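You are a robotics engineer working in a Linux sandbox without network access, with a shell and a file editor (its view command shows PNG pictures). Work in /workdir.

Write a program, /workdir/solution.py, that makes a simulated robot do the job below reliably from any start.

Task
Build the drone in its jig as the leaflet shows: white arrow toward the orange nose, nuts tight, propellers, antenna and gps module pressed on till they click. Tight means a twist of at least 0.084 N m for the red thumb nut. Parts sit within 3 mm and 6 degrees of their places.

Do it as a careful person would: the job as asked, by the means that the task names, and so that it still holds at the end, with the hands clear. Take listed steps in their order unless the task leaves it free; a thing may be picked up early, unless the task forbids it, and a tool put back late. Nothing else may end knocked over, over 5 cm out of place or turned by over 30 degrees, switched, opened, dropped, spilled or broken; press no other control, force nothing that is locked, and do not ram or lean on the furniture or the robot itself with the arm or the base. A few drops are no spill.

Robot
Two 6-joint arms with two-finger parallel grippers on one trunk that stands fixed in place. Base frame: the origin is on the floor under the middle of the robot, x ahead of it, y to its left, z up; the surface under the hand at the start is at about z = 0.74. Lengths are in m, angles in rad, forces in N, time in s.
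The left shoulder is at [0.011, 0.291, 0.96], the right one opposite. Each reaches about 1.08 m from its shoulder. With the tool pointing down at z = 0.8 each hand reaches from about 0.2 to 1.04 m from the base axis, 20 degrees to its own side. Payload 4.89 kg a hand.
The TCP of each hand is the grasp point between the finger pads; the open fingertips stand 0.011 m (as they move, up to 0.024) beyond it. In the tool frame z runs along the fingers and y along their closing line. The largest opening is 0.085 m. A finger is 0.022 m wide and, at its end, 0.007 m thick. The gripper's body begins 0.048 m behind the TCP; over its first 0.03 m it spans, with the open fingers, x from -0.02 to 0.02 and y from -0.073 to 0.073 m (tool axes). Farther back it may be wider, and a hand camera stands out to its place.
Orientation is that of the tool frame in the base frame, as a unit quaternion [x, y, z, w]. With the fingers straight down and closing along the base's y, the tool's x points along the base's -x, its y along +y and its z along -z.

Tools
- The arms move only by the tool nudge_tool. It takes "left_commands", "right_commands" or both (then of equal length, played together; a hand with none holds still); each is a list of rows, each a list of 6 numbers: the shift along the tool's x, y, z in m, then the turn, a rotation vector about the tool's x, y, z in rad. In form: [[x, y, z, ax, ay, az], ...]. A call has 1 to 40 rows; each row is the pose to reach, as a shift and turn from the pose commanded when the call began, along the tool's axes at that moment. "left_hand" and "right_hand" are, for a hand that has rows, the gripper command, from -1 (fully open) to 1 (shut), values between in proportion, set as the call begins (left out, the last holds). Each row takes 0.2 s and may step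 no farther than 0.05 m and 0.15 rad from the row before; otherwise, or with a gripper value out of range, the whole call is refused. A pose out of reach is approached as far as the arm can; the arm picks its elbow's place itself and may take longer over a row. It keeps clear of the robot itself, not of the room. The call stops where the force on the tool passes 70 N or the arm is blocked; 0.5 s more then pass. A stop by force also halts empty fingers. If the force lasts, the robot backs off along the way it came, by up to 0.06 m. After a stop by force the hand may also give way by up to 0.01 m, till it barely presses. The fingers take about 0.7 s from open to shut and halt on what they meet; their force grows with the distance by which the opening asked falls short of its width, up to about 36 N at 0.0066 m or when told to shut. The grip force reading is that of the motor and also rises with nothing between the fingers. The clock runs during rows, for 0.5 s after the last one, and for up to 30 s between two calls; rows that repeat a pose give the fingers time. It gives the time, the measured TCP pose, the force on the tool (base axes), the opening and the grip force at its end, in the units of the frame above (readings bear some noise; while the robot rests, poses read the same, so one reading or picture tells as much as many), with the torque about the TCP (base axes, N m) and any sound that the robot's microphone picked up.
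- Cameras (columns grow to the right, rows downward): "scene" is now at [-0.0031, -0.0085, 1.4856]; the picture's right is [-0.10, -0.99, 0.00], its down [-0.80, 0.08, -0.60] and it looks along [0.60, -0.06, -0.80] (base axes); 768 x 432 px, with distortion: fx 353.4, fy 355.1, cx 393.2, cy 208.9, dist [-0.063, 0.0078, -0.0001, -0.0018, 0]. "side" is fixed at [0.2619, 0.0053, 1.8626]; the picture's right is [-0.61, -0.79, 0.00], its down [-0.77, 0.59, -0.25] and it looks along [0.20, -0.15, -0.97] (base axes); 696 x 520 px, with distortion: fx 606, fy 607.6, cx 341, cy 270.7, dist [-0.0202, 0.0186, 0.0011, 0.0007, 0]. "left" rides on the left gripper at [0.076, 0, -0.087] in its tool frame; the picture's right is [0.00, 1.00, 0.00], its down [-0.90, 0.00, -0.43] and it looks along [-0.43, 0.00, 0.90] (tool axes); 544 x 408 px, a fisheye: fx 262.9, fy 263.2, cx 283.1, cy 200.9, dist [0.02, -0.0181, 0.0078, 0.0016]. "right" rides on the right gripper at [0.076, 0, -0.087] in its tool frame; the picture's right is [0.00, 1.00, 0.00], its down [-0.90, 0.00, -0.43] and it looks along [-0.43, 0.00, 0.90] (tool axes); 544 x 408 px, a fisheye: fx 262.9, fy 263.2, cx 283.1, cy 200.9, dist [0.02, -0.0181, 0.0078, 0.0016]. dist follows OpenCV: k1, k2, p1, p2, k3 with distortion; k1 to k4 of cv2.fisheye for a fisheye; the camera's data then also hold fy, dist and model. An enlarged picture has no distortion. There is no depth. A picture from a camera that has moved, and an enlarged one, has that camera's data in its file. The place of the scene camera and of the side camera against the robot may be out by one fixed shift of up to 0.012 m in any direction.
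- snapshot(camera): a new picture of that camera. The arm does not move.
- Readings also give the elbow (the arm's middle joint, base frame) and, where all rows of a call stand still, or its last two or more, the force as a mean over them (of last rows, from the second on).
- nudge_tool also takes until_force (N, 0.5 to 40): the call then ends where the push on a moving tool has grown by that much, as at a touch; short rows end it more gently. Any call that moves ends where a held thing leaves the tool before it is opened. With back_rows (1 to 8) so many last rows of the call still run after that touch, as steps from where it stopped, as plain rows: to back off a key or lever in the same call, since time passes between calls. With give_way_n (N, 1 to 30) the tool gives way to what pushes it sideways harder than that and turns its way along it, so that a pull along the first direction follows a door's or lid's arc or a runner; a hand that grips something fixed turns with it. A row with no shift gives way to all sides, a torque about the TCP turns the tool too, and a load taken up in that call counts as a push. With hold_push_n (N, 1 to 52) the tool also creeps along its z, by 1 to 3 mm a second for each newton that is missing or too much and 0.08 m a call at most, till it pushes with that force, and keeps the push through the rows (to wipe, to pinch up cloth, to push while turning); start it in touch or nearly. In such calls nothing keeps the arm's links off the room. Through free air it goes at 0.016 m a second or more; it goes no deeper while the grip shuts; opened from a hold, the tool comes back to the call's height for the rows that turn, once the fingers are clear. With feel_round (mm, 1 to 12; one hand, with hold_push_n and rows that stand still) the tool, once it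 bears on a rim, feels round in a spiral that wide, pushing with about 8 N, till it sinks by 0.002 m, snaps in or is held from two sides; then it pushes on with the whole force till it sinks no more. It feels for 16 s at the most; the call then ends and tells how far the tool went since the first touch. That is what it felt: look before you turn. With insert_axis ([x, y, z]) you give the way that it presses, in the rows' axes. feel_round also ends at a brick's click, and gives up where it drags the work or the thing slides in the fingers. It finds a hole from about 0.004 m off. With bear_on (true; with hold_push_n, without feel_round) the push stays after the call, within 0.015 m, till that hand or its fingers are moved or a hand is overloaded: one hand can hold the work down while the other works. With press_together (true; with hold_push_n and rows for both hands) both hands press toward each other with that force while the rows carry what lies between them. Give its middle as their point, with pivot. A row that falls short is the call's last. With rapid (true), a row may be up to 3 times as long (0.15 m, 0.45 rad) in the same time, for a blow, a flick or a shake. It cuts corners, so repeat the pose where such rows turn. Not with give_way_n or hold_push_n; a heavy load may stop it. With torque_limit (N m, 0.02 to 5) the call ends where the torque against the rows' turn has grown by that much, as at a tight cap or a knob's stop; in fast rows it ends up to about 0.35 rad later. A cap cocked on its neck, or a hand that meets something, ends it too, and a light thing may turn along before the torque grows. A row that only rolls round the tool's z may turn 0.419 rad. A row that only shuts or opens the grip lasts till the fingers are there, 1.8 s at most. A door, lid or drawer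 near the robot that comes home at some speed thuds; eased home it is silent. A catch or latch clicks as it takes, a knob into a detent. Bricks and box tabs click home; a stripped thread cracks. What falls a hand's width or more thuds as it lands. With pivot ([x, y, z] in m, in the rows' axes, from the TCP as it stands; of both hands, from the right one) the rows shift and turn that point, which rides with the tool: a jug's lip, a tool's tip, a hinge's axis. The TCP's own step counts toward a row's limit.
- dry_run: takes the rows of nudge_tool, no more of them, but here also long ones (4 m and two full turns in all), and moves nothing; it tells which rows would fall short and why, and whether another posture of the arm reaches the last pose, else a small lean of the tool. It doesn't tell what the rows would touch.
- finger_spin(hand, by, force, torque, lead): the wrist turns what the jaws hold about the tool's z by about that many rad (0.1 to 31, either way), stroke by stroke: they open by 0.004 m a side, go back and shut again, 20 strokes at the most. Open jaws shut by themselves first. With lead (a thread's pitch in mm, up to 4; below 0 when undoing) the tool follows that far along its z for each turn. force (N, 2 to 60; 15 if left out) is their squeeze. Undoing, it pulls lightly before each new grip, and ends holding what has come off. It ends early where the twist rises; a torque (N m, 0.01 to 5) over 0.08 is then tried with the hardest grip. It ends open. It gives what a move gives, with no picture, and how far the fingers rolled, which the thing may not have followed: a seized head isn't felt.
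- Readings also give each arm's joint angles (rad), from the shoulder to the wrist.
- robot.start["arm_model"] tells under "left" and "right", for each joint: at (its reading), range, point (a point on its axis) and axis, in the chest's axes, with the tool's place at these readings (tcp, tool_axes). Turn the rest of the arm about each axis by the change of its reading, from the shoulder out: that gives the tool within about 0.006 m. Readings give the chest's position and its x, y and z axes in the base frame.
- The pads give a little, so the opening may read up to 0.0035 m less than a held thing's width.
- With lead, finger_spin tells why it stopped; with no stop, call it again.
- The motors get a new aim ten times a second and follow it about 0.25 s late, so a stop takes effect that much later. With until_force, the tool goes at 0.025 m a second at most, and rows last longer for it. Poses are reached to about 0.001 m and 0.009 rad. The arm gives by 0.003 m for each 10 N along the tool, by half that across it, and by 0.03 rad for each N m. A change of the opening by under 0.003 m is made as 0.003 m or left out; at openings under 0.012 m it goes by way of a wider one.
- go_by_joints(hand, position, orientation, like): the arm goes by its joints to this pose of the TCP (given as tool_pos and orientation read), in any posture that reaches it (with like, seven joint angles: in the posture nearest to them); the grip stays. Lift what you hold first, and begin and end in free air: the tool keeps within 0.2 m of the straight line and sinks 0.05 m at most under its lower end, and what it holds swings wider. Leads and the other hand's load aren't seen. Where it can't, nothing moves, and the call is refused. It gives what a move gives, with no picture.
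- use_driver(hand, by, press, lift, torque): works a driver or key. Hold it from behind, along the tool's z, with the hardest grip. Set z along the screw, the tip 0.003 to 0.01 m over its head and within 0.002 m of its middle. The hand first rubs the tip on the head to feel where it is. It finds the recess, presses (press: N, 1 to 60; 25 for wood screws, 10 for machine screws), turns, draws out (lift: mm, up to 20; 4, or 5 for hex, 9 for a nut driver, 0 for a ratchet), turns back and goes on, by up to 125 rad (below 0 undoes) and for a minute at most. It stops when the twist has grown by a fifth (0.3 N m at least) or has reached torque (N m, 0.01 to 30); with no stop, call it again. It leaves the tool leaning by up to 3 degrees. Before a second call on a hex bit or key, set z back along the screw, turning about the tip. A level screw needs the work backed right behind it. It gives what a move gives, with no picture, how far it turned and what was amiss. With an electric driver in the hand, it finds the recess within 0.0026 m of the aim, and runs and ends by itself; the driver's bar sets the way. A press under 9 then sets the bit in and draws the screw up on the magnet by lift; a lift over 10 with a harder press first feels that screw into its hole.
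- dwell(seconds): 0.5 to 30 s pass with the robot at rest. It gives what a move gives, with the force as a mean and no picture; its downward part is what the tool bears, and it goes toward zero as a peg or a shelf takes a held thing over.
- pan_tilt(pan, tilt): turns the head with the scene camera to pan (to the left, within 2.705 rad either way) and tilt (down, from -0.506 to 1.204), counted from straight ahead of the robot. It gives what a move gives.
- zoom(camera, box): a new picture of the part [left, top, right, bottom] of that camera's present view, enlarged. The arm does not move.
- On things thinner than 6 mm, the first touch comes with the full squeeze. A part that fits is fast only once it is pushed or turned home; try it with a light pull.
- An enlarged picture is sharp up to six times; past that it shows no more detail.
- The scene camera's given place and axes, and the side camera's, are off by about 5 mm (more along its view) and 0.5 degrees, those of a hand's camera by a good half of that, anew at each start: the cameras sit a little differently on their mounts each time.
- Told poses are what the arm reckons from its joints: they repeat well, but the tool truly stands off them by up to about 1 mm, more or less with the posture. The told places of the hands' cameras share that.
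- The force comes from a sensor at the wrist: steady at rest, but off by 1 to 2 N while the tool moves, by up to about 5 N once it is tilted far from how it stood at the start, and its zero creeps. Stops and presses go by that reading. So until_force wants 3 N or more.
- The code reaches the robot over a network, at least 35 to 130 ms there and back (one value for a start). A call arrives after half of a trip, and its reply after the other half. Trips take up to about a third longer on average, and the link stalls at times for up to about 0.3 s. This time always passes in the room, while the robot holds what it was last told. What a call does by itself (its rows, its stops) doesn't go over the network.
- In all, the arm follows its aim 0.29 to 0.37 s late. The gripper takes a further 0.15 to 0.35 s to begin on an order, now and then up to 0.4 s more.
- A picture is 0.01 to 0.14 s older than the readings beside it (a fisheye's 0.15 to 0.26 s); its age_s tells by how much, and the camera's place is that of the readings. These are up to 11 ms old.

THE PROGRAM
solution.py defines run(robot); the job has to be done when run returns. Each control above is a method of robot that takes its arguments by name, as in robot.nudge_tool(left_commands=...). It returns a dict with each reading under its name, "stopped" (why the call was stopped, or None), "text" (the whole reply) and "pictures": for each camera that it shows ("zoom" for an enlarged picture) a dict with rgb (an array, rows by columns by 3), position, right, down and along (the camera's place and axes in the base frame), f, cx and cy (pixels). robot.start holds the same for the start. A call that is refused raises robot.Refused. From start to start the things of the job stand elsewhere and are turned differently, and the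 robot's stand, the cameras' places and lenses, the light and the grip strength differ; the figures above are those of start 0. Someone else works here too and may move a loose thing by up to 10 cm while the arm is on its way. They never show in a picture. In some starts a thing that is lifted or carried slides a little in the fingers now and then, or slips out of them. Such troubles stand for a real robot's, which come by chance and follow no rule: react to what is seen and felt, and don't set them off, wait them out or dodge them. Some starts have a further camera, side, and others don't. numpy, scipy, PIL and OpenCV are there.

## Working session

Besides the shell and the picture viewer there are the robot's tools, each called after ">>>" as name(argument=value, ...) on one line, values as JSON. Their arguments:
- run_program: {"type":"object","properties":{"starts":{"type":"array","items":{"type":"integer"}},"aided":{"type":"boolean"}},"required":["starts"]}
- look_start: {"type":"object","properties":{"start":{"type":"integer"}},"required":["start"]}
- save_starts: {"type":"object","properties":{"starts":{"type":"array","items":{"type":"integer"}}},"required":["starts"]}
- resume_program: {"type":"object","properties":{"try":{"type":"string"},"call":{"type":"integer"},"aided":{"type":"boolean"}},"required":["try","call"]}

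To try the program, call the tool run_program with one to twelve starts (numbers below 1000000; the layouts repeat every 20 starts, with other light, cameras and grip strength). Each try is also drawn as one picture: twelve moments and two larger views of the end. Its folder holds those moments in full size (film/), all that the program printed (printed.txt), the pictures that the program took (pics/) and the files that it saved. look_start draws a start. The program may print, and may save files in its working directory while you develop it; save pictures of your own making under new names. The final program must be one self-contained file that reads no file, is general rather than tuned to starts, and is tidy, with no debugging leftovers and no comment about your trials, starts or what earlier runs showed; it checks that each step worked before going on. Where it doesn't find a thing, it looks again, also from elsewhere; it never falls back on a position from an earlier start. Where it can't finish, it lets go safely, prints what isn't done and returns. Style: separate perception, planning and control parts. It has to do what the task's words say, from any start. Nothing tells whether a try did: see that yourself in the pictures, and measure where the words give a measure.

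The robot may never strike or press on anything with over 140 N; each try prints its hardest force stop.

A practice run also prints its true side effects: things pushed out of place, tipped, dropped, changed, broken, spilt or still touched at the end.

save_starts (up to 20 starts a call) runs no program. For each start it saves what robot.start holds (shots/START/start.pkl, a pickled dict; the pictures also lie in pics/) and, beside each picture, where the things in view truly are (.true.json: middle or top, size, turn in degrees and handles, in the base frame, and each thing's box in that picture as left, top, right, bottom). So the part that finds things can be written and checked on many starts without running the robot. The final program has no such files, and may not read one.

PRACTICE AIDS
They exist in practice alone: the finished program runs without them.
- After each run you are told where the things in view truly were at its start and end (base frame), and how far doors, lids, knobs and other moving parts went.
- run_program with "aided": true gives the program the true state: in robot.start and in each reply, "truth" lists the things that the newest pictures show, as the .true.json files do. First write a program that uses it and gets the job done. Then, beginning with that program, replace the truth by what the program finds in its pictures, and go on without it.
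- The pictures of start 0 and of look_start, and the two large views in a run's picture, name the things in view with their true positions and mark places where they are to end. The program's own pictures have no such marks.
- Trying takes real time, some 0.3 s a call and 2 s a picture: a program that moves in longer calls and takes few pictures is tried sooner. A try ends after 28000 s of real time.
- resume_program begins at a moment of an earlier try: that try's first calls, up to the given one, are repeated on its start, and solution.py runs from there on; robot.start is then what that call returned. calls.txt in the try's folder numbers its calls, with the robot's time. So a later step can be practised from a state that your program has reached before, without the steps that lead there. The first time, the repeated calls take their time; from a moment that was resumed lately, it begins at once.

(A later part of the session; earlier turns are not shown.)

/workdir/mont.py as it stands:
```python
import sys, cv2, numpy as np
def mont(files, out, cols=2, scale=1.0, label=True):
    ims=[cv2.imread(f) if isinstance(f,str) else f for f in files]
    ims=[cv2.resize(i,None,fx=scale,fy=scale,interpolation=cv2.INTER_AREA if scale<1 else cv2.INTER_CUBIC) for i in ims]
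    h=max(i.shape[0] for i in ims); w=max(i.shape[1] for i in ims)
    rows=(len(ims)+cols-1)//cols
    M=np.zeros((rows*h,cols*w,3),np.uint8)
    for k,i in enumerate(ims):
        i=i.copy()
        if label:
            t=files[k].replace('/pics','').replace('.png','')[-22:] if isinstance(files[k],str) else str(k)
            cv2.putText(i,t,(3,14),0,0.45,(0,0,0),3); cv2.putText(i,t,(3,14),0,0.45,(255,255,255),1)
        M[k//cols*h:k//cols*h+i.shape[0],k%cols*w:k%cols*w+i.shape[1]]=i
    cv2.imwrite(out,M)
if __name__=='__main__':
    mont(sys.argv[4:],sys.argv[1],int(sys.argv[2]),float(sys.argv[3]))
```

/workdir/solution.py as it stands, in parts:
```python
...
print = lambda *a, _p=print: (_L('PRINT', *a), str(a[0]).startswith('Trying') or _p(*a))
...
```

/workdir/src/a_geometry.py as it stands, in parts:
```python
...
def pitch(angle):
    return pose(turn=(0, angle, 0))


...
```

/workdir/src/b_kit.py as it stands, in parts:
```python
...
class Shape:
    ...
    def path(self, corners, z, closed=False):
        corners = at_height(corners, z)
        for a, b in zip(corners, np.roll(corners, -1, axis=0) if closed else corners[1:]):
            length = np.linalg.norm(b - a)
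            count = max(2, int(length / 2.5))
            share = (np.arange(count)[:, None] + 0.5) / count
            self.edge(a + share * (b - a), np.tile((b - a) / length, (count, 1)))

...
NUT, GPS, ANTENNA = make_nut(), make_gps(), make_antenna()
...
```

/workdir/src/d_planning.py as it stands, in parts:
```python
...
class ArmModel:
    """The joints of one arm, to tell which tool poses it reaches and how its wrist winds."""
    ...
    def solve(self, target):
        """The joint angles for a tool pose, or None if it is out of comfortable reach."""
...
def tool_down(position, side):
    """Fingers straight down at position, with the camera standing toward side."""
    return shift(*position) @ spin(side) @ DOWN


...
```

```bash
cd /workdir
grep -v '^ ' runs/015_start7/log.txt | sed -n 5,12p | cut -c1-150; grep -A30 '^\[13\]' runs/015_start7/texts.txt | grep -v '^right\|^chest\|^head\|force\|torque\|grip' | head -8 | cut -c1-220; python3 - <<'E'
import sys; sys.path.insert(0,'/workdir/dev')
from lib import *
st=pickle.load(open('/workdir/runs/015_start7/start.pkl','rb'))
A=ArmModel(st,'left'); print(A.range.round(2).tolist()); print(A.points.round(0).tolist())
for z in (780,870,1050):
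  for tilt in (0,-0.35,0.35):
    r=[x for x in range(700,1200,10) if A.solve(tool_down((x,0,z),np.pi)@pitch(-tilt)) is not None]
    print(z,tilt,max(r) if r else None,end='; ')
E
```

```text
[9] t12 l follow<travel r10  -> (752.2,-13.7,864.7 y88.1 l0.2) F[-0.1, -0.1, -0.1] w85.2 
[11] t14 l follow<travel r10  -> (773.8,25.2,875.4 y179.9 l23.0) F[0.6, -1.1, 0.2] w85.2 
[13] t16 l follow<travel r7  -> (820.6,25.5,871.0 y-179.9 l13.4) F[-0.2, 0.5, -0.2] w85.2 
[13] MISHAP the left hand fell short
[13] PRINT Trying again: the left hand fell short.
[14] t17 l follow<free_hands r3  -> (820.2,26.6,876.0 y-179.9 l13.6) F[-0.3, 1.0, -0.2] w85.2 
[14] MISHAP the left hand fell short
[14] PRINT Trying again: the left hand fell short.
[13] clock: 15.8
left_tool_pos: [0.8206, 0.0255, 0.871]
left_orientation: [-0.001, 0.993, -0.003, -0.117]
left_joint angles: [0.3, 1.332, 0.0, 0.065, 1.173, 1.496, 0.295]
left_elbow: [0.452, 0.2909, 1.06]
left hand out of reach, approached as far as the arm can: row 3 (row 3: joint 3 at its end (1 is at the shoulder); short by 0.009 m and 0.105 rad)
left joints allow a turn about the tool's z of: [3.316, -2.618]
[14] clock: 16.7
[[-2.97, 2.97], [-1.66, 1.95], [0.0, 0.0], [0.03, 2.86], [-1.15, 4.76], [-2.97, 2.97], [-3.05, 3.05]]
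[[60.0, 420.0, 960.0], [82.0, 284.0, 960.0], [82.0, 284.0, 960.0], [150.0, 428.0, 1375.0], [519.0, 488.0, 1258.0], [540.0, 363.0, 1258.0], [638.0, 379.0, 1158.0]]
780 0 880; 780 -0.35 790; 780 0.35 960; 870 0 860; 870 -0.35 770; 870 0.35 950; 1050 0 800; 1050 -0.35 700; 1050 0.35 900; 
```

```bash
cd /workdir; python3 - <<'E'
import sys; sys.path.insert(0,'/workdir/dev')
from lib import *
st=pickle.load(open('/workdir/runs/015_start7/start.pkl','rb'))
A=ArmModel(st,'left')
for z,tilt in ((780,0),(830,0),(880,0),(780,.3),(780,.6)):
    o=[]
    for y in (-400,-300,-200,-100,-30,30,100,170,250,350,480,600):
        r=[x for x in range(1150,400,-10) if A.solve(tool_down((x,y,z),np.pi)@pitch(-tilt)) is not None][:1]
        o.append(f'{y}:{r[0] if r else 0}')
    print(z,tilt,' '.join(o))
t=time.time(); A.solve(tool_down((1100,0,800),np.pi)); print(time.time()-t)
E
cd dev; grep -n 'fit\|===' ../runs/015_start5/log.txt | grep -A3 '=== gps' | head -8 | cut -c1-150;  grep -n 'fit\|===' ../runs/015_start10/log.txt | grep -A1 '=== gps' | head -8 | cut -c1-150; grep 'gps\|MISHAP\|follow' ../runs/015_start11/log.txt | awk '/=== gps/{p=1} p' | head -16 | cut -c1-150; K=0.6 C=4 python3 fv.py 015_5 279p 280p 281p 015_10 282p 292p 015_11 229 243p 2>&1 | tail -1
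```

```text
780 0 -400:480 -300:630 -200:740 -100:820 -30:860 30:890 100:920 170:940 250:960 350:970 480:980 600:960
830 0 -400:470 -300:620 -200:730 -100:810 -30:850 30:890 100:910 170:940 250:960 350:970 480:970 600:950
880 0 -400:450 -300:610 -200:720 -100:800 -30:840 30:880 100:910 170:930 250:950 350:960 480:960 600:950
780 0.3 -400:550 -300:700 -200:810 -100:890 -30:930 30:960 100:990 170:1010 250:1030 350:1040 480:1040 600:1030
780 0.6 -400:610 -300:750 -200:860 -100:940 -30:980 30:1010 100:1040 170:1060 250:1080 350:1100 480:1100 600:1080
0.006495952606201172
430:[278] === gps module left at (818.9,242.4,750.0 y1.4 l0.0) cost 7.2 cpu 17 real 1019
433:[281]    fit best<locate gps module v[281] (827.1,252.5,746.3 y1.1 l0.2) s0.18/76 d(3.69 -0.19 -3.70 | -0.0 0.2 -0.4)
434:[281]    fit best<locate gps module v[281] (819.5,241.9,750.8 y1.2 l12.7) s0.17/76 d(0.52 -0.57 0.83 | -4.3 11.9 0.2)
435:[281]    fit best<locate gps module v[281] (824.8,251.5,750.5 y0.4 l5.8) s0.22/76 d(1.36 -1.14 0.46 | -2.1 5.4 -0.9)
--
446:[289] === gps module right at (822.4,-95.6,750.0 y12.1 l0.0) cost 7.8 cpu 18 real 1037
448:[291]    fit best<locate gps module v[291] (826.9,-86.8,751.0 y-0.5 l0.0) s0.12/76 d(2.85 0.12 1.01 | 0.0 0.0 -1.2)
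449:[291]    fit best<locate gps module v[291] (824.0,-95.1,751.0 y10.9 l2.8) s0.03/76 d(1.66 0.15 0.99 | 1.1 2.5 -1.3)
470:[280] === gps module right at (878.0,-242.0,750.0 y9.3 l0.0) cost 7.9 cpu 19 real 1158
472:[282]    fit best<locate gps module v[282] (878.6,-238.9,750.2 y-0.5 l0.1) s0.12/76 d(2.99 -0.28 0.23 | 0.0 0.1 0.3)
--
485:[290] === gps module left at (871.7,98.3,750.0 y74.3 l0.0) cost 8.0 cpu 20 real 1174
487:[292]    fit best<locate gps module v[292] (878.4,110.9,751.1 y90.3 l0.0) s0.12/76 d(-0.01 -2.77 1.08 | 0.0 -0.0 -1.2)
--
503:[301] === gps module right at (688.4,-581.7,750.0 y30.0 l0.0) cost 22.4 cpu 21 real 1191
505:[303]    fit best<locate gps module v[303] (686.4,-585.9,748.8 y31.0 l0.0) s0.20/76 d(0.52 2.86 -1.23 | -0.0 0.0 -0.5)
[229] === gps module right at (922.3,-189.7,750.0 y0.7 l0.0) cost 8.1 cpu 14 real 868
[230] t350 r follow<travel r8  -> (941.5,-178.5,864.3 y-179.4 l0.7) F[0.7, 0.5, 0.0] w54.4 
[230] MISHAP the right hand fell short
[231] t351 r follow<free_hands r3  -> (940.2,-178.8,876.9 y-179.5 l0.7) F[0.2, 1.1, -0.7] w54.4 
[231] MISHAP the right hand fell short
[232] t352 r follow<free_hands r3  -> (939.2,-179.8,889.4 y-179.5 l0.8) F[-0.7, -0.4, -0.7] w54.4 
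[232] MISHAP the right hand fell short
[233] t353 r follow<free_hands r3  -> (937.8,-179.3,900.9 y-179.5 l1.1) F[0.6, -0.1, -0.1] w54.4 
[233] MISHAP the right hand fell short
[234] t356 r follow<travel r9 {'right_hand': -1.0} -> (736.9,-275.0,1090.4 y-179.9 l0.1) F[0.7, 0.6, -0.2] w85.3 
[237] t358 r follow<travel r7  -> (657.4,-404.1,1050.6 y-179.9 l0.2) F[0.6, 0.5, 0.2] w85.3 
[238] t360 l follow<travel r7 {'left_hand': -1.0} -> (736.6,225.4,1090.0 y180.0 l0.2) F[-0.3, 0.1, -0.4] w84.8 
[240] === gps module right at (694.1,-1.9,750.0 y-5.7 l0.0) cost 68.0 cpu 15 real 887
[241] t363 l follow<travel r7  -> (657.4,356.5,1049.9 y180.0 l0.3) F[-0.3, 0.3, -0.4] w84.8 
[242] t366 r follow<travel r11  -> (698.7,32.8,866.4 y-95.9 l0.3) F[-0.6, 0.4, 0.0] w85.3 
[243] MISHAP the gps module isn't where it was seen
KeyError: 279
```

```bash
cd /workdir; ls; ls runs | tail -20; wc -l src/*.py
```

```text
build.py
dev
mont.py
pics
runs
shots
solution.py
src
start0
007_start0
008_start0
009_start0
010_start0
011_start0
012_start0
013_start0
014_start7
015_start1
015_start10
015_start11
015_start19
015_start2
015_start3
015_start4
015_start5
015_start6
015_start7
015_start8
015_start9
  118 src/a_geometry.py
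  370 src/b_kit.py
  526 src/c_perception.py
  243 src/d_planning.py
  176 src/e_control.py
  342 src/f_job.py
  115 src/z_debug.py
 1890 total
```

```bash
cd /workdir; cat src/a_geometry.py src/b_kit.py
```

```text
"""Builds the four-inch drone in its jig, step by step as the leaflet shows.

Lengths are in mm and poses are 4 x 4 matrices; only the Hand and the cameras convert to the
robot's units.  The parts of the program: geometry, the kit's shapes, perception, planning,
control, and the assembly steps that tie them together.
"""
import itertools
from copy import copy
from dataclasses import dataclass
from functools import cached_property, lru_cache

import cv2
import numpy as np
from scipy.optimize import least_squares
from scipy.spatial.distance import cdist
from scipy.spatial.transform import Rotation


# ======================================================================================
# Geometry
# ======================================================================================

def pose(position=(0, 0, 0), turn=(0, 0, 0)):
    """The pose with this position and this rotation vector."""
    matrix = np.eye(4)
    matrix[:3, :3] = cv2.Rodrigues(np.asarray(turn, float))[0]
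    matrix[:3, 3] = position
    return matrix


def shift(x=0.0, y=0.0, z=0.0):
    return pose((x, y, z))


def spin(angle):
    return pose(turn=(0, 0, angle))


def pitch(angle):
    return pose(turn=(0, angle, 0))


def twist(vector):
    return pose(vector[:3], vector[3:6])


def untwist(matrix):
    return np.r_[matrix[:3, 3], Rotation.from_matrix(matrix[:3, :3]).as_rotvec()]


def inverse(matrix):
    result = np.eye(4)
    result[:3, :3] = matrix[:3, :3].T
    result[:3, 3] = -matrix[:3, :3].T @ matrix[:3, 3]
    return result


def apply(matrix, points):
    return np.asarray(points, float) @ matrix[:3, :3].T + matrix[:3, 3]


def heading(matrix):
    """Direction of a pose's x axis, seen from above."""
    return float(np.arctan2(matrix[1, 0], matrix[0, 0]))


def lean(matrix):
    """Angle between a pose's z axis and the vertical."""
    return float(np.arccos(np.clip(abs(matrix[2, 2]), 0, 1)))


def wrap(angle, period=2 * np.pi):
    return (angle + period / 2) % period - period / 2


def apart(a, b):
    """Distance of two poses or points, seen from above."""
    a, b = (np.asarray(v)[:2, 3] if np.ndim(v) == 2 else np.asarray(v)[:2] for v in (a, b))
    return float(np.hypot(*(a - b)))


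def circle(x, y, radius, count=16, phase=0.0):
    angles = phase + np.arange(count) * 2 * np.pi / count
    return np.c_[x + radius * np.cos(angles), y + radius * np.sin(angles)]


def rectangle(x0, x1, y0, y1):
    return np.array([[x0, y0], [x1, y0], [x1, y1], [x0, y1]], float)


def turned(points, angle):
    c, s = np.cos(angle), np.sin(angle)
    return np.asarray(points, float) @ np.array([[c, s], [-s, c]])


def at_height(points, z):
    points = np.atleast_2d(np.asarray(points, float))
    return np.c_[points, np.full(len(points), float(z))]


def inside(outline, points):
    """Which points of the plane lie inside a polygon."""
    a, b = outline, np.roll(outline, -1, axis=0)
    x, y = points[:, :1], points[:, 1:2]
    spans = (a[:, 1] > y) != (b[:, 1] > y)
    slope = (b[:, 0] - a[:, 0]) / np.where(a[:, 1] == b[:, 1], 1, b[:, 1] - a[:, 1])
    return (spans & (x < a[:, 0] + (y - a[:, 1]) * slope)).sum(axis=1) % 2 == 1


def crosses(outline, starts, ends):
    """Which segments of the plane touch a polygon."""
    a, edge = outline, np.roll(outline, -1, axis=0) - outline
    way, gap = (ends - starts)[:, None], a - starts[:, None]
    det = way[..., 0] * edge[:, 1] - way[..., 1] * edge[:, 0]
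    det = np.where(np.abs(det) < 1e-9, 1e-9, det)
    s = (gap[..., 0] * edge[:, 1] - gap[..., 1] * edge[:, 0]) / det
    t = (gap[..., 0] * way[..., 1] - gap[..., 1] * way[..., 0]) / det
    return ((s >= 0) & (s <= 1) & (t >= 0) & (t <= 1)).any(axis=1) | inside(outline, starts)


# ======================================================================================
# The kit: shapes of the parts and their places as the leaflet shows them
# ======================================================================================

TABLE_Z = 740.0
MAT_Z = 750.0
BOLT, PIN = 31.82, 15.18            # half the spacing of the outer bolts and the inner pins
BOLT_TOP, PIN_TOP = 55.4, 41.5      # over the mat
CORNERS = [(1, 1), (-1, 1), (-1, -1), (1, -1)]
MOTOR_X = 62.45                     # from an arm's outer hole to its motor
SOCKET_X = 18.9                     # from the tail mount's sleeves to its antenna socket
QUARTERS = [k * np.pi / 2 for k in range(4)]
ALL_ROUND = [k * np.pi / 12 for k in range(24)]


@dataclass
class Solid:
    """A convex upright prism."""
    outline: np.ndarray
    bottom: float
    top: float
    colour: str

    @cached_property
    def corners(self):
        return np.vstack([at_height(self.outline, self.bottom), at_height(self.outline, self.top)])


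@dataclass
class Grip:
    """Where fingers take a part, in its own axes."""
    x: float            # middle of the pads
    tips: float         # height of the fingertips
    side: float         # direction in which the hand's camera stands
    width: float
    cost: float = 0.0
    lift: float = 2.0   # how much higher the fingertips may stay if something is in the way


class Shape:
    """A part's solids (for colour and cover) and its sharp edges (for measuring)."""

    def __init__(self, name, key, count=1, symmetry=1, rest=0.0):
        self.name, self.count, self.symmetry = name, count, symmetry
        self.rest = rest                                            # usual height over the mat
        self.key_colour, self.key_point, self.key_radius = key      # its most telling patch
        self.solids, self.grips = [], []
        self.leans = [0.0]                                          # usual pitches at rest
        self.points, self.tangents, self.rods = np.zeros((0, 3)), np.zeros((0, 3)), np.zeros((0, 7))

    def solid(self, outline, bottom, top, colour):
        self.solids.append(Solid(np.asarray(outline, float), bottom, top, colour))

    def edge(self, points, tangents):
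        self.points = np.vstack([self.points, points])
        self.tangents = np.vstack([self.tangents, tangents])

    def ring(self, x, y, z, radius):
        around = circle(0, 0, 1, int(np.clip(5 * radius, 12, 36)))
        self.edge(at_height([x, y] + radius * around, z), at_height(turned(around, np.pi / 2), 0))

    def path(self, corners, z, closed=False):
        corners = at_height(corners, z)
        for a, b in zip(corners, np.roll(corners, -1, axis=0) if closed else corners[1:]):
            length = np.linalg.norm(b - a)
            count = max(2, int(length / 2.5))
            share = (np.arange(count)[:, None] + 0.5) / count
            self.edge(a + share * (b - a), np.tile((b - a) / length, (count, 1)))

    def rod(self, start, end, radius):
        """The two sides of a cylinder, wherever it is seen from."""
        way = np.subtract(end, start)
        length = np.linalg.norm(way)
        self.rods = np.vstack([self.rods, [np.r_[point, way / length, s * radius] for s in (-1, 1)
                                           for point in np.linspace(start, end, max(3, int(length / 2)))]])

    def post(self, x, y, bottom, top, radius):
        self.rod((x, y, bottom), (x, y, top), radius)

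    def edges(self, eye):
        """Edge points and their directions as seen from eye (in the part's axes)."""
        middles, axes, radius = self.rods[:, :3], self.rods[:, 3:6], self.rods[:, 6:]
        across = np.cross(axes, eye - middles)
        distance = np.linalg.norm(across, axis=1, keepdims=True) + 1e-9
        sine, across = np.minimum(np.abs(radius) / distance, 1), across / distance
        sides = middles + radius * np.sqrt(1 - sine ** 2) * across + np.abs(radius) * sine * np.cross(across, axes)
        return np.vstack([self.points, sides]), np.vstack([self.tangents, axes])

    @cached_property
    def corners(self):
        return np.vstack([solid.corners for solid in self.solids])

    @cached_property
    def middle(self):
        return (self.corners.min(axis=0) + self.corners.max(axis=0)) / 2

    @cached_property
    def radius(self):
        return np.linalg.norm(self.corners - self.middle, axis=1).max()


def add_star(shape, bottom, top, colour):
    """The outline that the three plates share: a square with four diagonal tabs."""
    half, tab, reach, bevel = 22.85, 8.0, 53.4, 5.2
    end = np.array([(reach - bevel, -tab), (reach, bevel - tab), (reach, tab - bevel), (reach - bevel, tab)])
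    notch = half - tab * np.sqrt(2)
    quarter = np.vstack([[half, notch], turned(end, np.pi / 4), [notch, half]])
    shape.path(np.vstack([turned(quarter, a) for a in QUARTERS]), top, closed=True)
    shape.solid(rectangle(-half, half, -half, half), bottom, top, colour)
    for angle in (np.pi / 4, -np.pi / 4):
        shape.solid(turned(np.vstack([end, -end]), angle), bottom, top, colour)


def make_frame():
    shape = Shape("base plate", ("orange", (33, 0, 13), 10))
    add_star(shape, 10, 13, "grey")
    nose = [(22.85, -11), (33.8, -11), (46.7, 0), (33.8, 11), (22.85, 11)]
    shape.solid(nose, 10, 13, "orange")
    shape.path(nose, 13)
    for sx, sy in CORNERS:
        shape.solid(circle(sx * BOLT, sy * BOLT, 1.9, 8), 13, BOLT_TOP - 1, None)
        shape.solid(circle(sx * PIN, sy * PIN, 1.5, 8), 13, PIN_TOP - 1, None)
        shape.post(sx * BOLT, sy * BOLT, 20, BOLT_TOP - 12, 1.87)
        shape.post(sx * BOLT, sy * BOLT, BOLT_TOP - 9, BOLT_TOP - 2, 1.98)
        shape.post(sx * PIN, sy * PIN, 19, PIN_TOP - 3, 1.5)
    return shape


def make_arm():
    """Origin: the underside of the outer hole; x runs to the motor."""
    shape = Shape("motor arm", ("purple", (MOTOR_X, 0, 16), 11), count=4, rest=13)
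    side = np.array([(-34.9, 0), (-27.5, 6.92), (44.5, 6.92), (54.4, 12.9), (68.4, 12.9), (76.35, 5.94)])
    other = side[::-1] * [1, -1]
    clip = rectangle(12.7, 17.7, -3.5, 3.5)
    shape.solid(circle(MOTOR_X, 0, 8.2), -13, 0, "grey")
    shape.solid(np.vstack([side[:3], other[3:5]]), 0, 5, "grey")
    shape.solid(np.vstack([side[2:], other[:4]]), 0, 5, "grey")
    shape.solid(clip, 5, 6.75, "white")
    shape.solid(circle(MOTOR_X, 0, 11.7), 8.3, 19, "purple")
    shape.solid(circle(MOTOR_X, 0, 2.5, 8), 19, 28.5, None)
    shape.path(np.vstack([side, other[:-1]]), 5, closed=True)
    shape.path(clip, 6.75, closed=True)
    shape.ring(0, 0, 5, 2.57)
    shape.ring(-23.52, 0, 5, 2.1)
    shape.post(MOTOR_X, 0, 9.5, 17.5, 11.7)
    shape.post(MOTOR_X, 0, 21.5, 26.5, 2.48)
    for z, radius in ((8.3, 11.7), (18.66, 11.7), (19.64, 9.44), (20.77, 5.48), (29, 1.59)):
        shape.ring(MOTOR_X, 0, z, radius)
    shape.leans = [0.0, -0.14, -0.3]
    shape.grips = [Grip(x, -3, side, 13.8, cost=(31 - x) / 10 + extra, lift=3.5)
                   for x in (31, 20, 8) for side, extra in ((np.pi, 0), (0, 8))]
    return shape


def make_plate(name, key, colour):
    shape = Shape(name, key, symmetry=4, rest=9)
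    add_star(shape, 0, 2.5, colour)
    for sx, sy in CORNERS:
        shape.ring(sx * BOLT, sy * BOLT, 2.5, 2.55)
    shape.grips = [Grip(0, -3, side, 45.7, lift=3.5) for side in QUARTERS]
    return shape


def make_clamp():
    shape = make_plate("clamp plate", ("silver", (0, 0, 2.5), 22), "silver")
    for sx, sy in CORNERS:
        shape.ring(sx * PIN, sy * PIN, 2.5, 2.03)
    return shape


def make_top():
    shape = make_plate("top plate", ("yellow", (0, 0, 7), 16), "grey")
    for angle in QUARTERS:
        shape.solid(turned(rectangle(12.7, 15.8, -15.8, 15.8), angle), 2.5, 6, "yellow")
    shape.path(rectangle(-15.8, 15.8, -15.8, 15.8), 7, closed=True)
    shape.path(rectangle(-12.72, 12.72, -12.72, 12.72), 6, closed=True)
    return shape


def add_grommets(shape):
    for sx, sy in CORNERS:
        shape.solid(circle(sx * PIN, sy * PIN, 3.36, 12), 5, 9, "white")
        shape.solid(circle(sx * PIN, sy * PIN, 1.9, 8), 8.9, 9, None)
        shape.ring(sx * PIN, sy * PIN, 9, 3.36)
        shape.ring(sx * PIN, sy * PIN, 9, 1.94)


def make_speed_controller():
    shape = Shape("speed controller", ("blue", (0, 0, 6), 20))
    half = 20.85
    shape.solid(np.vstack([turned([(half, -18), (half, 18)], a) for a in QUARTERS]), 3.5, 5.1, "blue")
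    shape.solid(rectangle(-10.5, 10.5, -20.5, 20.5), 5.1, 7.5, "blue")
    shape.solid(rectangle(-28.5, -21.5, -8, 8), 2.5, 7.5, "yellow")
    for angle in QUARTERS:
        shape.path(turned([(half, -17), (half, 17)], angle), 5.1)
    for y in range(-8, 9, 4):
        shape.path(rectangle(16.8, 20, y - 1.4, y + 1.4), 5.15, closed=True)
    add_grommets(shape)
    shape.grips = [Grip(0, 1.2, side, 2 * half, lift=1) for side in (0, np.pi)]
    return shape


def make_flight_controller():
    shape = Shape("flight controller", ("green", (0, 0, 5), 18))
    half = 18.85
    arrow = [(-2, -2.55), (7.9, -2.55), (7.9, -7.05), (17.5, 0), (7.9, 7.05), (7.9, 2.55), (-2, 2.55)]
    chip, socket = rectangle(-15.9, -5.9, -5, 5), rectangle(-6, 6, 12.9, 18.8)
    shape.solid(rectangle(-half, half, -half, half), 3.3, 4.9, "green")
    shape.solid(arrow[2:5], 4.9, 5.1, "white")
    shape.solid(rectangle(-2, 7.9, -2.55, 2.55), 4.9, 5.1, "white")
    shape.solid(chip, 4.9, 6.1, "grey")
    shape.solid(socket, 4.9, 8, "white")
    shape.solid(rectangle(-4.2, 4.2, -18.8, -12.2), 4.9, 8, "silver")
    for angle in QUARTERS:
        shape.path(turned([(half, -12), (half, 12)], angle), 4.9)
    for outline, z in ((arrow, 5.2), (chip, 6.1), (socket, 8)):
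        shape.path(outline, z, closed=True)
    add_grommets(shape)
    shape.grips = [Grip(0, 1.2, side, 2 * half, lift=1) for side in QUARTERS]
    return shape


def make_bracket(name, colour, width):
    """Camera pod and tail mount: two sleeves, with the origin between them, carry a block on webs."""
    shape = Shape(name, (colour, (18, 0, 22), 12))
    for s in (-1, 1):
        shape.solid(np.array([(8, 11), (12, 12.5), (4.5, 29.5), (1.2, 27.5)]) * [1, s], 0, 20, colour)
        shape.solid(circle(0, s * BOLT, 5.16, 12), 0, 24, colour)
        shape.ring(0, s * BOLT, 24, 5.16)
        shape.ring(0, s * BOLT, 24, 2.45)
        shape.post(0, s * BOLT, 3, 22, 5.16)
    shape.grips = [Grip(25, 8, np.pi, width, lift=4), Grip(25, 8, 0, width, cost=3, lift=4)]
    return shape


def make_pod():
    shape = make_bracket("camera pod", "orange", 25.8)
    shape.solid(rectangle(8.5, 28.3, -12.4, 12.4), 1.0, 23.3, "orange")
    shape.solid(rectangle(28.3, 31.3, -6.3, 6.3), 9, 20.5, None)
    for z in (2.6, 21.85):
        for x in (10, 26.8):
            shape.rod((x, -9, z), (x, 9, z), 2)
        for y in (-10.87, 10.87):
            shape.rod((13, y, z), (25, y, z), 2)
    lens, around = shift(33.37, 0, 15.23) @ pitch(np.pi / 2 - 0.31), circle(0, 0, 1, 30)
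    shape.edge(apply(lens, at_height(6.88 * around, 0)), at_height(turned(around, np.pi / 2), 0) @ lens[:3, :3].T)
    return shape


def make_tail():
    shape = make_bracket("tail mount", "teal", 23.8)
    shape.solid(rectangle(8, 27.82, -11.92, 11.92), 0, 21.9, "teal")
    shape.ring(SOCKET_X, 0, 21.9, 3.47)
    for x in (8, 27.82):
        shape.path([(x, -8), (x, 8)], 21.9)
    for y in (-11.92, 11.92):
        shape.path([(11, y), (25, y)], 21.9)
    return shape


def make_nut():
    shape = Shape("thumb nut", ("red", (0, 0, 8), 6.5), count=4, symmetry=0)
    shape.solid(circle(0, 0, 4, 8), 0, 2.5, "red")
    shape.solid(circle(0, 0, 6.6), 2.5, 11, "red")
    shape.ring(0, 0, 11, 6.66)
    shape.ring(0, 0, 11, 2.3)
    shape.ring(0, 0, 2.5, 6.76)
    shape.post(0, 0, 4, 10, 6.88)
    shape.grips = [Grip(0, 2.5, side, 13.2) for side in ALL_ROUND]
    return shape


def make_gps():
    shape = Shape("gps module", ("tan", (0, 0, 14), 9), symmetry=4)
    shape.solid(rectangle(-12.4, 12.4, -12.4, 12.4), 0, 13.4, "silver")
    shape.solid(rectangle(-9, 9, -9, 9), 13.9, 14, "tan")
    shape.path(rectangle(-9, 9, -9, 9), 14, closed=True)
    shape.path(rectangle(-12.4, 12.4, -12.4, 12.4), 13.4, closed=True)
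    shape.ring(0, 0, 14.45, 1.12)
    shape.grips = [Grip(0, 6.5, side, 25, lift=1.5) for side in QUARTERS]
    return shape


def make_antenna():
    shape = Shape("antenna", ("red", (0, 0, 59), 8), symmetry=0)
    shape.solid(circle(0, 0, 3, 8), 0, 13, None)
    shape.solid(circle(0, 0, 2.48, 8), 13, 48, "grey")
    shape.solid(circle(0, 0, 7.9), 48, 66, "red")
    shape.solid(circle(0, 0, 6), 66, 68, "red")
    shape.post(0, 0, 17, 46, 2.48)
    shape.post(0, 0, 49, 65, 7.9)
    for z, radius in ((48, 7.9), (66, 7.9), (68, 6)):
        shape.ring(0, 0, z, radius)
    shape.grips = [Grip(0, 49, side, 15.8) for side in ALL_ROUND]
    return shape


def make_propeller(colour):
    shape = Shape(f"{colour} propeller", (colour, (0, 0, 9), 28), count=2, symmetry=3)
    side = np.array([(7, 2.5), (17, 5.6), (27, 6.2), (40, 4.6), (51, 0.8)])
    for k in range(3):
        shape.solid(turned(np.vstack([side, side[::-1] * [1, -1]]), k * 2 * np.pi / 3), 3.8, 5.2, colour)
    shape.solid(circle(0, 0, 7.46), 0, 15.2, colour)
    shape.solid(circle(0, 0, 3.44, 12), 16.4, 16.5, None)
    shape.post(0, 0, 8, 14.5, 7.46)
    for z, radius in ((16.5, 3.44), (15.2, 7.46), (10.8, 7.46)):
        shape.ring(0, 0, z, radius)
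    shape.grips = [Grip(0, 8.5, side, 14.9, lift=1) for side in ALL_ROUND]
    return shape


FRAME, ARM, CLAMP, TOP = make_frame(), make_arm(), make_clamp(), make_top()
SPEED, FLIGHT, POD, TAIL = make_speed_controller(), make_flight_controller(), make_pod(), make_tail()
NUT, GPS, ANTENNA = make_nut(), make_gps(), make_antenna()
PINK, YELLOW = make_propeller("pink"), make_propeller("yellow")
PARTS = [ARM, TOP, CLAMP, SPEED, FLIGHT, POD, TAIL, ANTENNA, NUT, GPS, PINK, YELLOW]


@dataclass(eq=False)
class Place:
    """Where a part goes: its seat in the axes of the part that carries it."""
    shape: Shape
    carrier: "Place"
    seat: np.ndarray
    depth: float                # how far above its seat the part meets its bolt, shaft or socket
    fastening: str = "rest"     # rest, screw or click
    item: "Item" = None


def leaflet(base):
    """The leaflet's steps after the first; the places of one step may be filled in any order."""
    def on_bolts(shape, z, x=0.0, y=0.0, angle=0.0, top=BOLT_TOP, fastening="rest"):
        return Place(shape, base, shift(x, y, z) @ spin(angle), top - z, fastening)

    arms = [on_bolts(ARM, 13, sx * BOLT, sy * BOLT, np.arctan2(sy, sx)) for sx, sy in CORNERS]
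    tail, top = on_bolts(TAIL, 20.5, -BOLT, angle=np.pi), on_bolts(TOP, 44.5)
    return [arms,
            [on_bolts(CLAMP, 18)],
            [on_bolts(SPEED, 20.5, top=PIN_TOP)],
            [on_bolts(FLIGHT, 29.5, top=PIN_TOP)],
            [on_bolts(POD, 20.5, BOLT), tail],
            [top],
            [on_bolts(NUT, 47, sx * BOLT, sy * BOLT, fastening="screw") for sx, sy in CORNERS],
            [Place(GPS, top, shift(z=2.5), 4.5, "click")],
            [Place(ANTENNA, tail, shift(SOCKET_X, 0, 7.5), 14.4, "click")],
            [Place(shape, arm, shift(MOTOR_X, 0, 20.8), 8.2, "click")
             for shape, arm in zip([PINK, YELLOW, PINK, YELLOW], arms)]]


# The gripper, in tool axes.

MAX_OPENING = 85.0


def tip_length(opening):
    """How far the fingertips stand beyond the TCP."""
    return float(np.interp(opening, [0, 17, 30, 42, 64, 85], [24.1, 24.2, 23.6, 22.2, 17.9, 10.8]))


def gripper_solids(opening):
    tip, y = tip_length(opening), opening / 2
    solids = [Solid(rectangle(-22, 22, -opening / 2 - 35, opening / 2 + 35), -95, -48, None)]
    for s in (-1, 1):
        solids += [Solid(rectangle(-11.3, 11.3, y, y + 8) * [1, s], tip - 20, tip, None),
                   Solid(rectangle(-11.3, 11.3, y, y + 13) * [1, s], tip - 38, tip - 20, None),
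                   Solid(rectangle(-15, 15, y + 0.5, y + 22) * [1, s], tip - 52, tip - 38, None),
                   Solid(rectangle(-20, 20, min(y + 0.5, 7 + y / 2), y + 40) * [1, s], -50, tip - 48, None)]
    return solids
```

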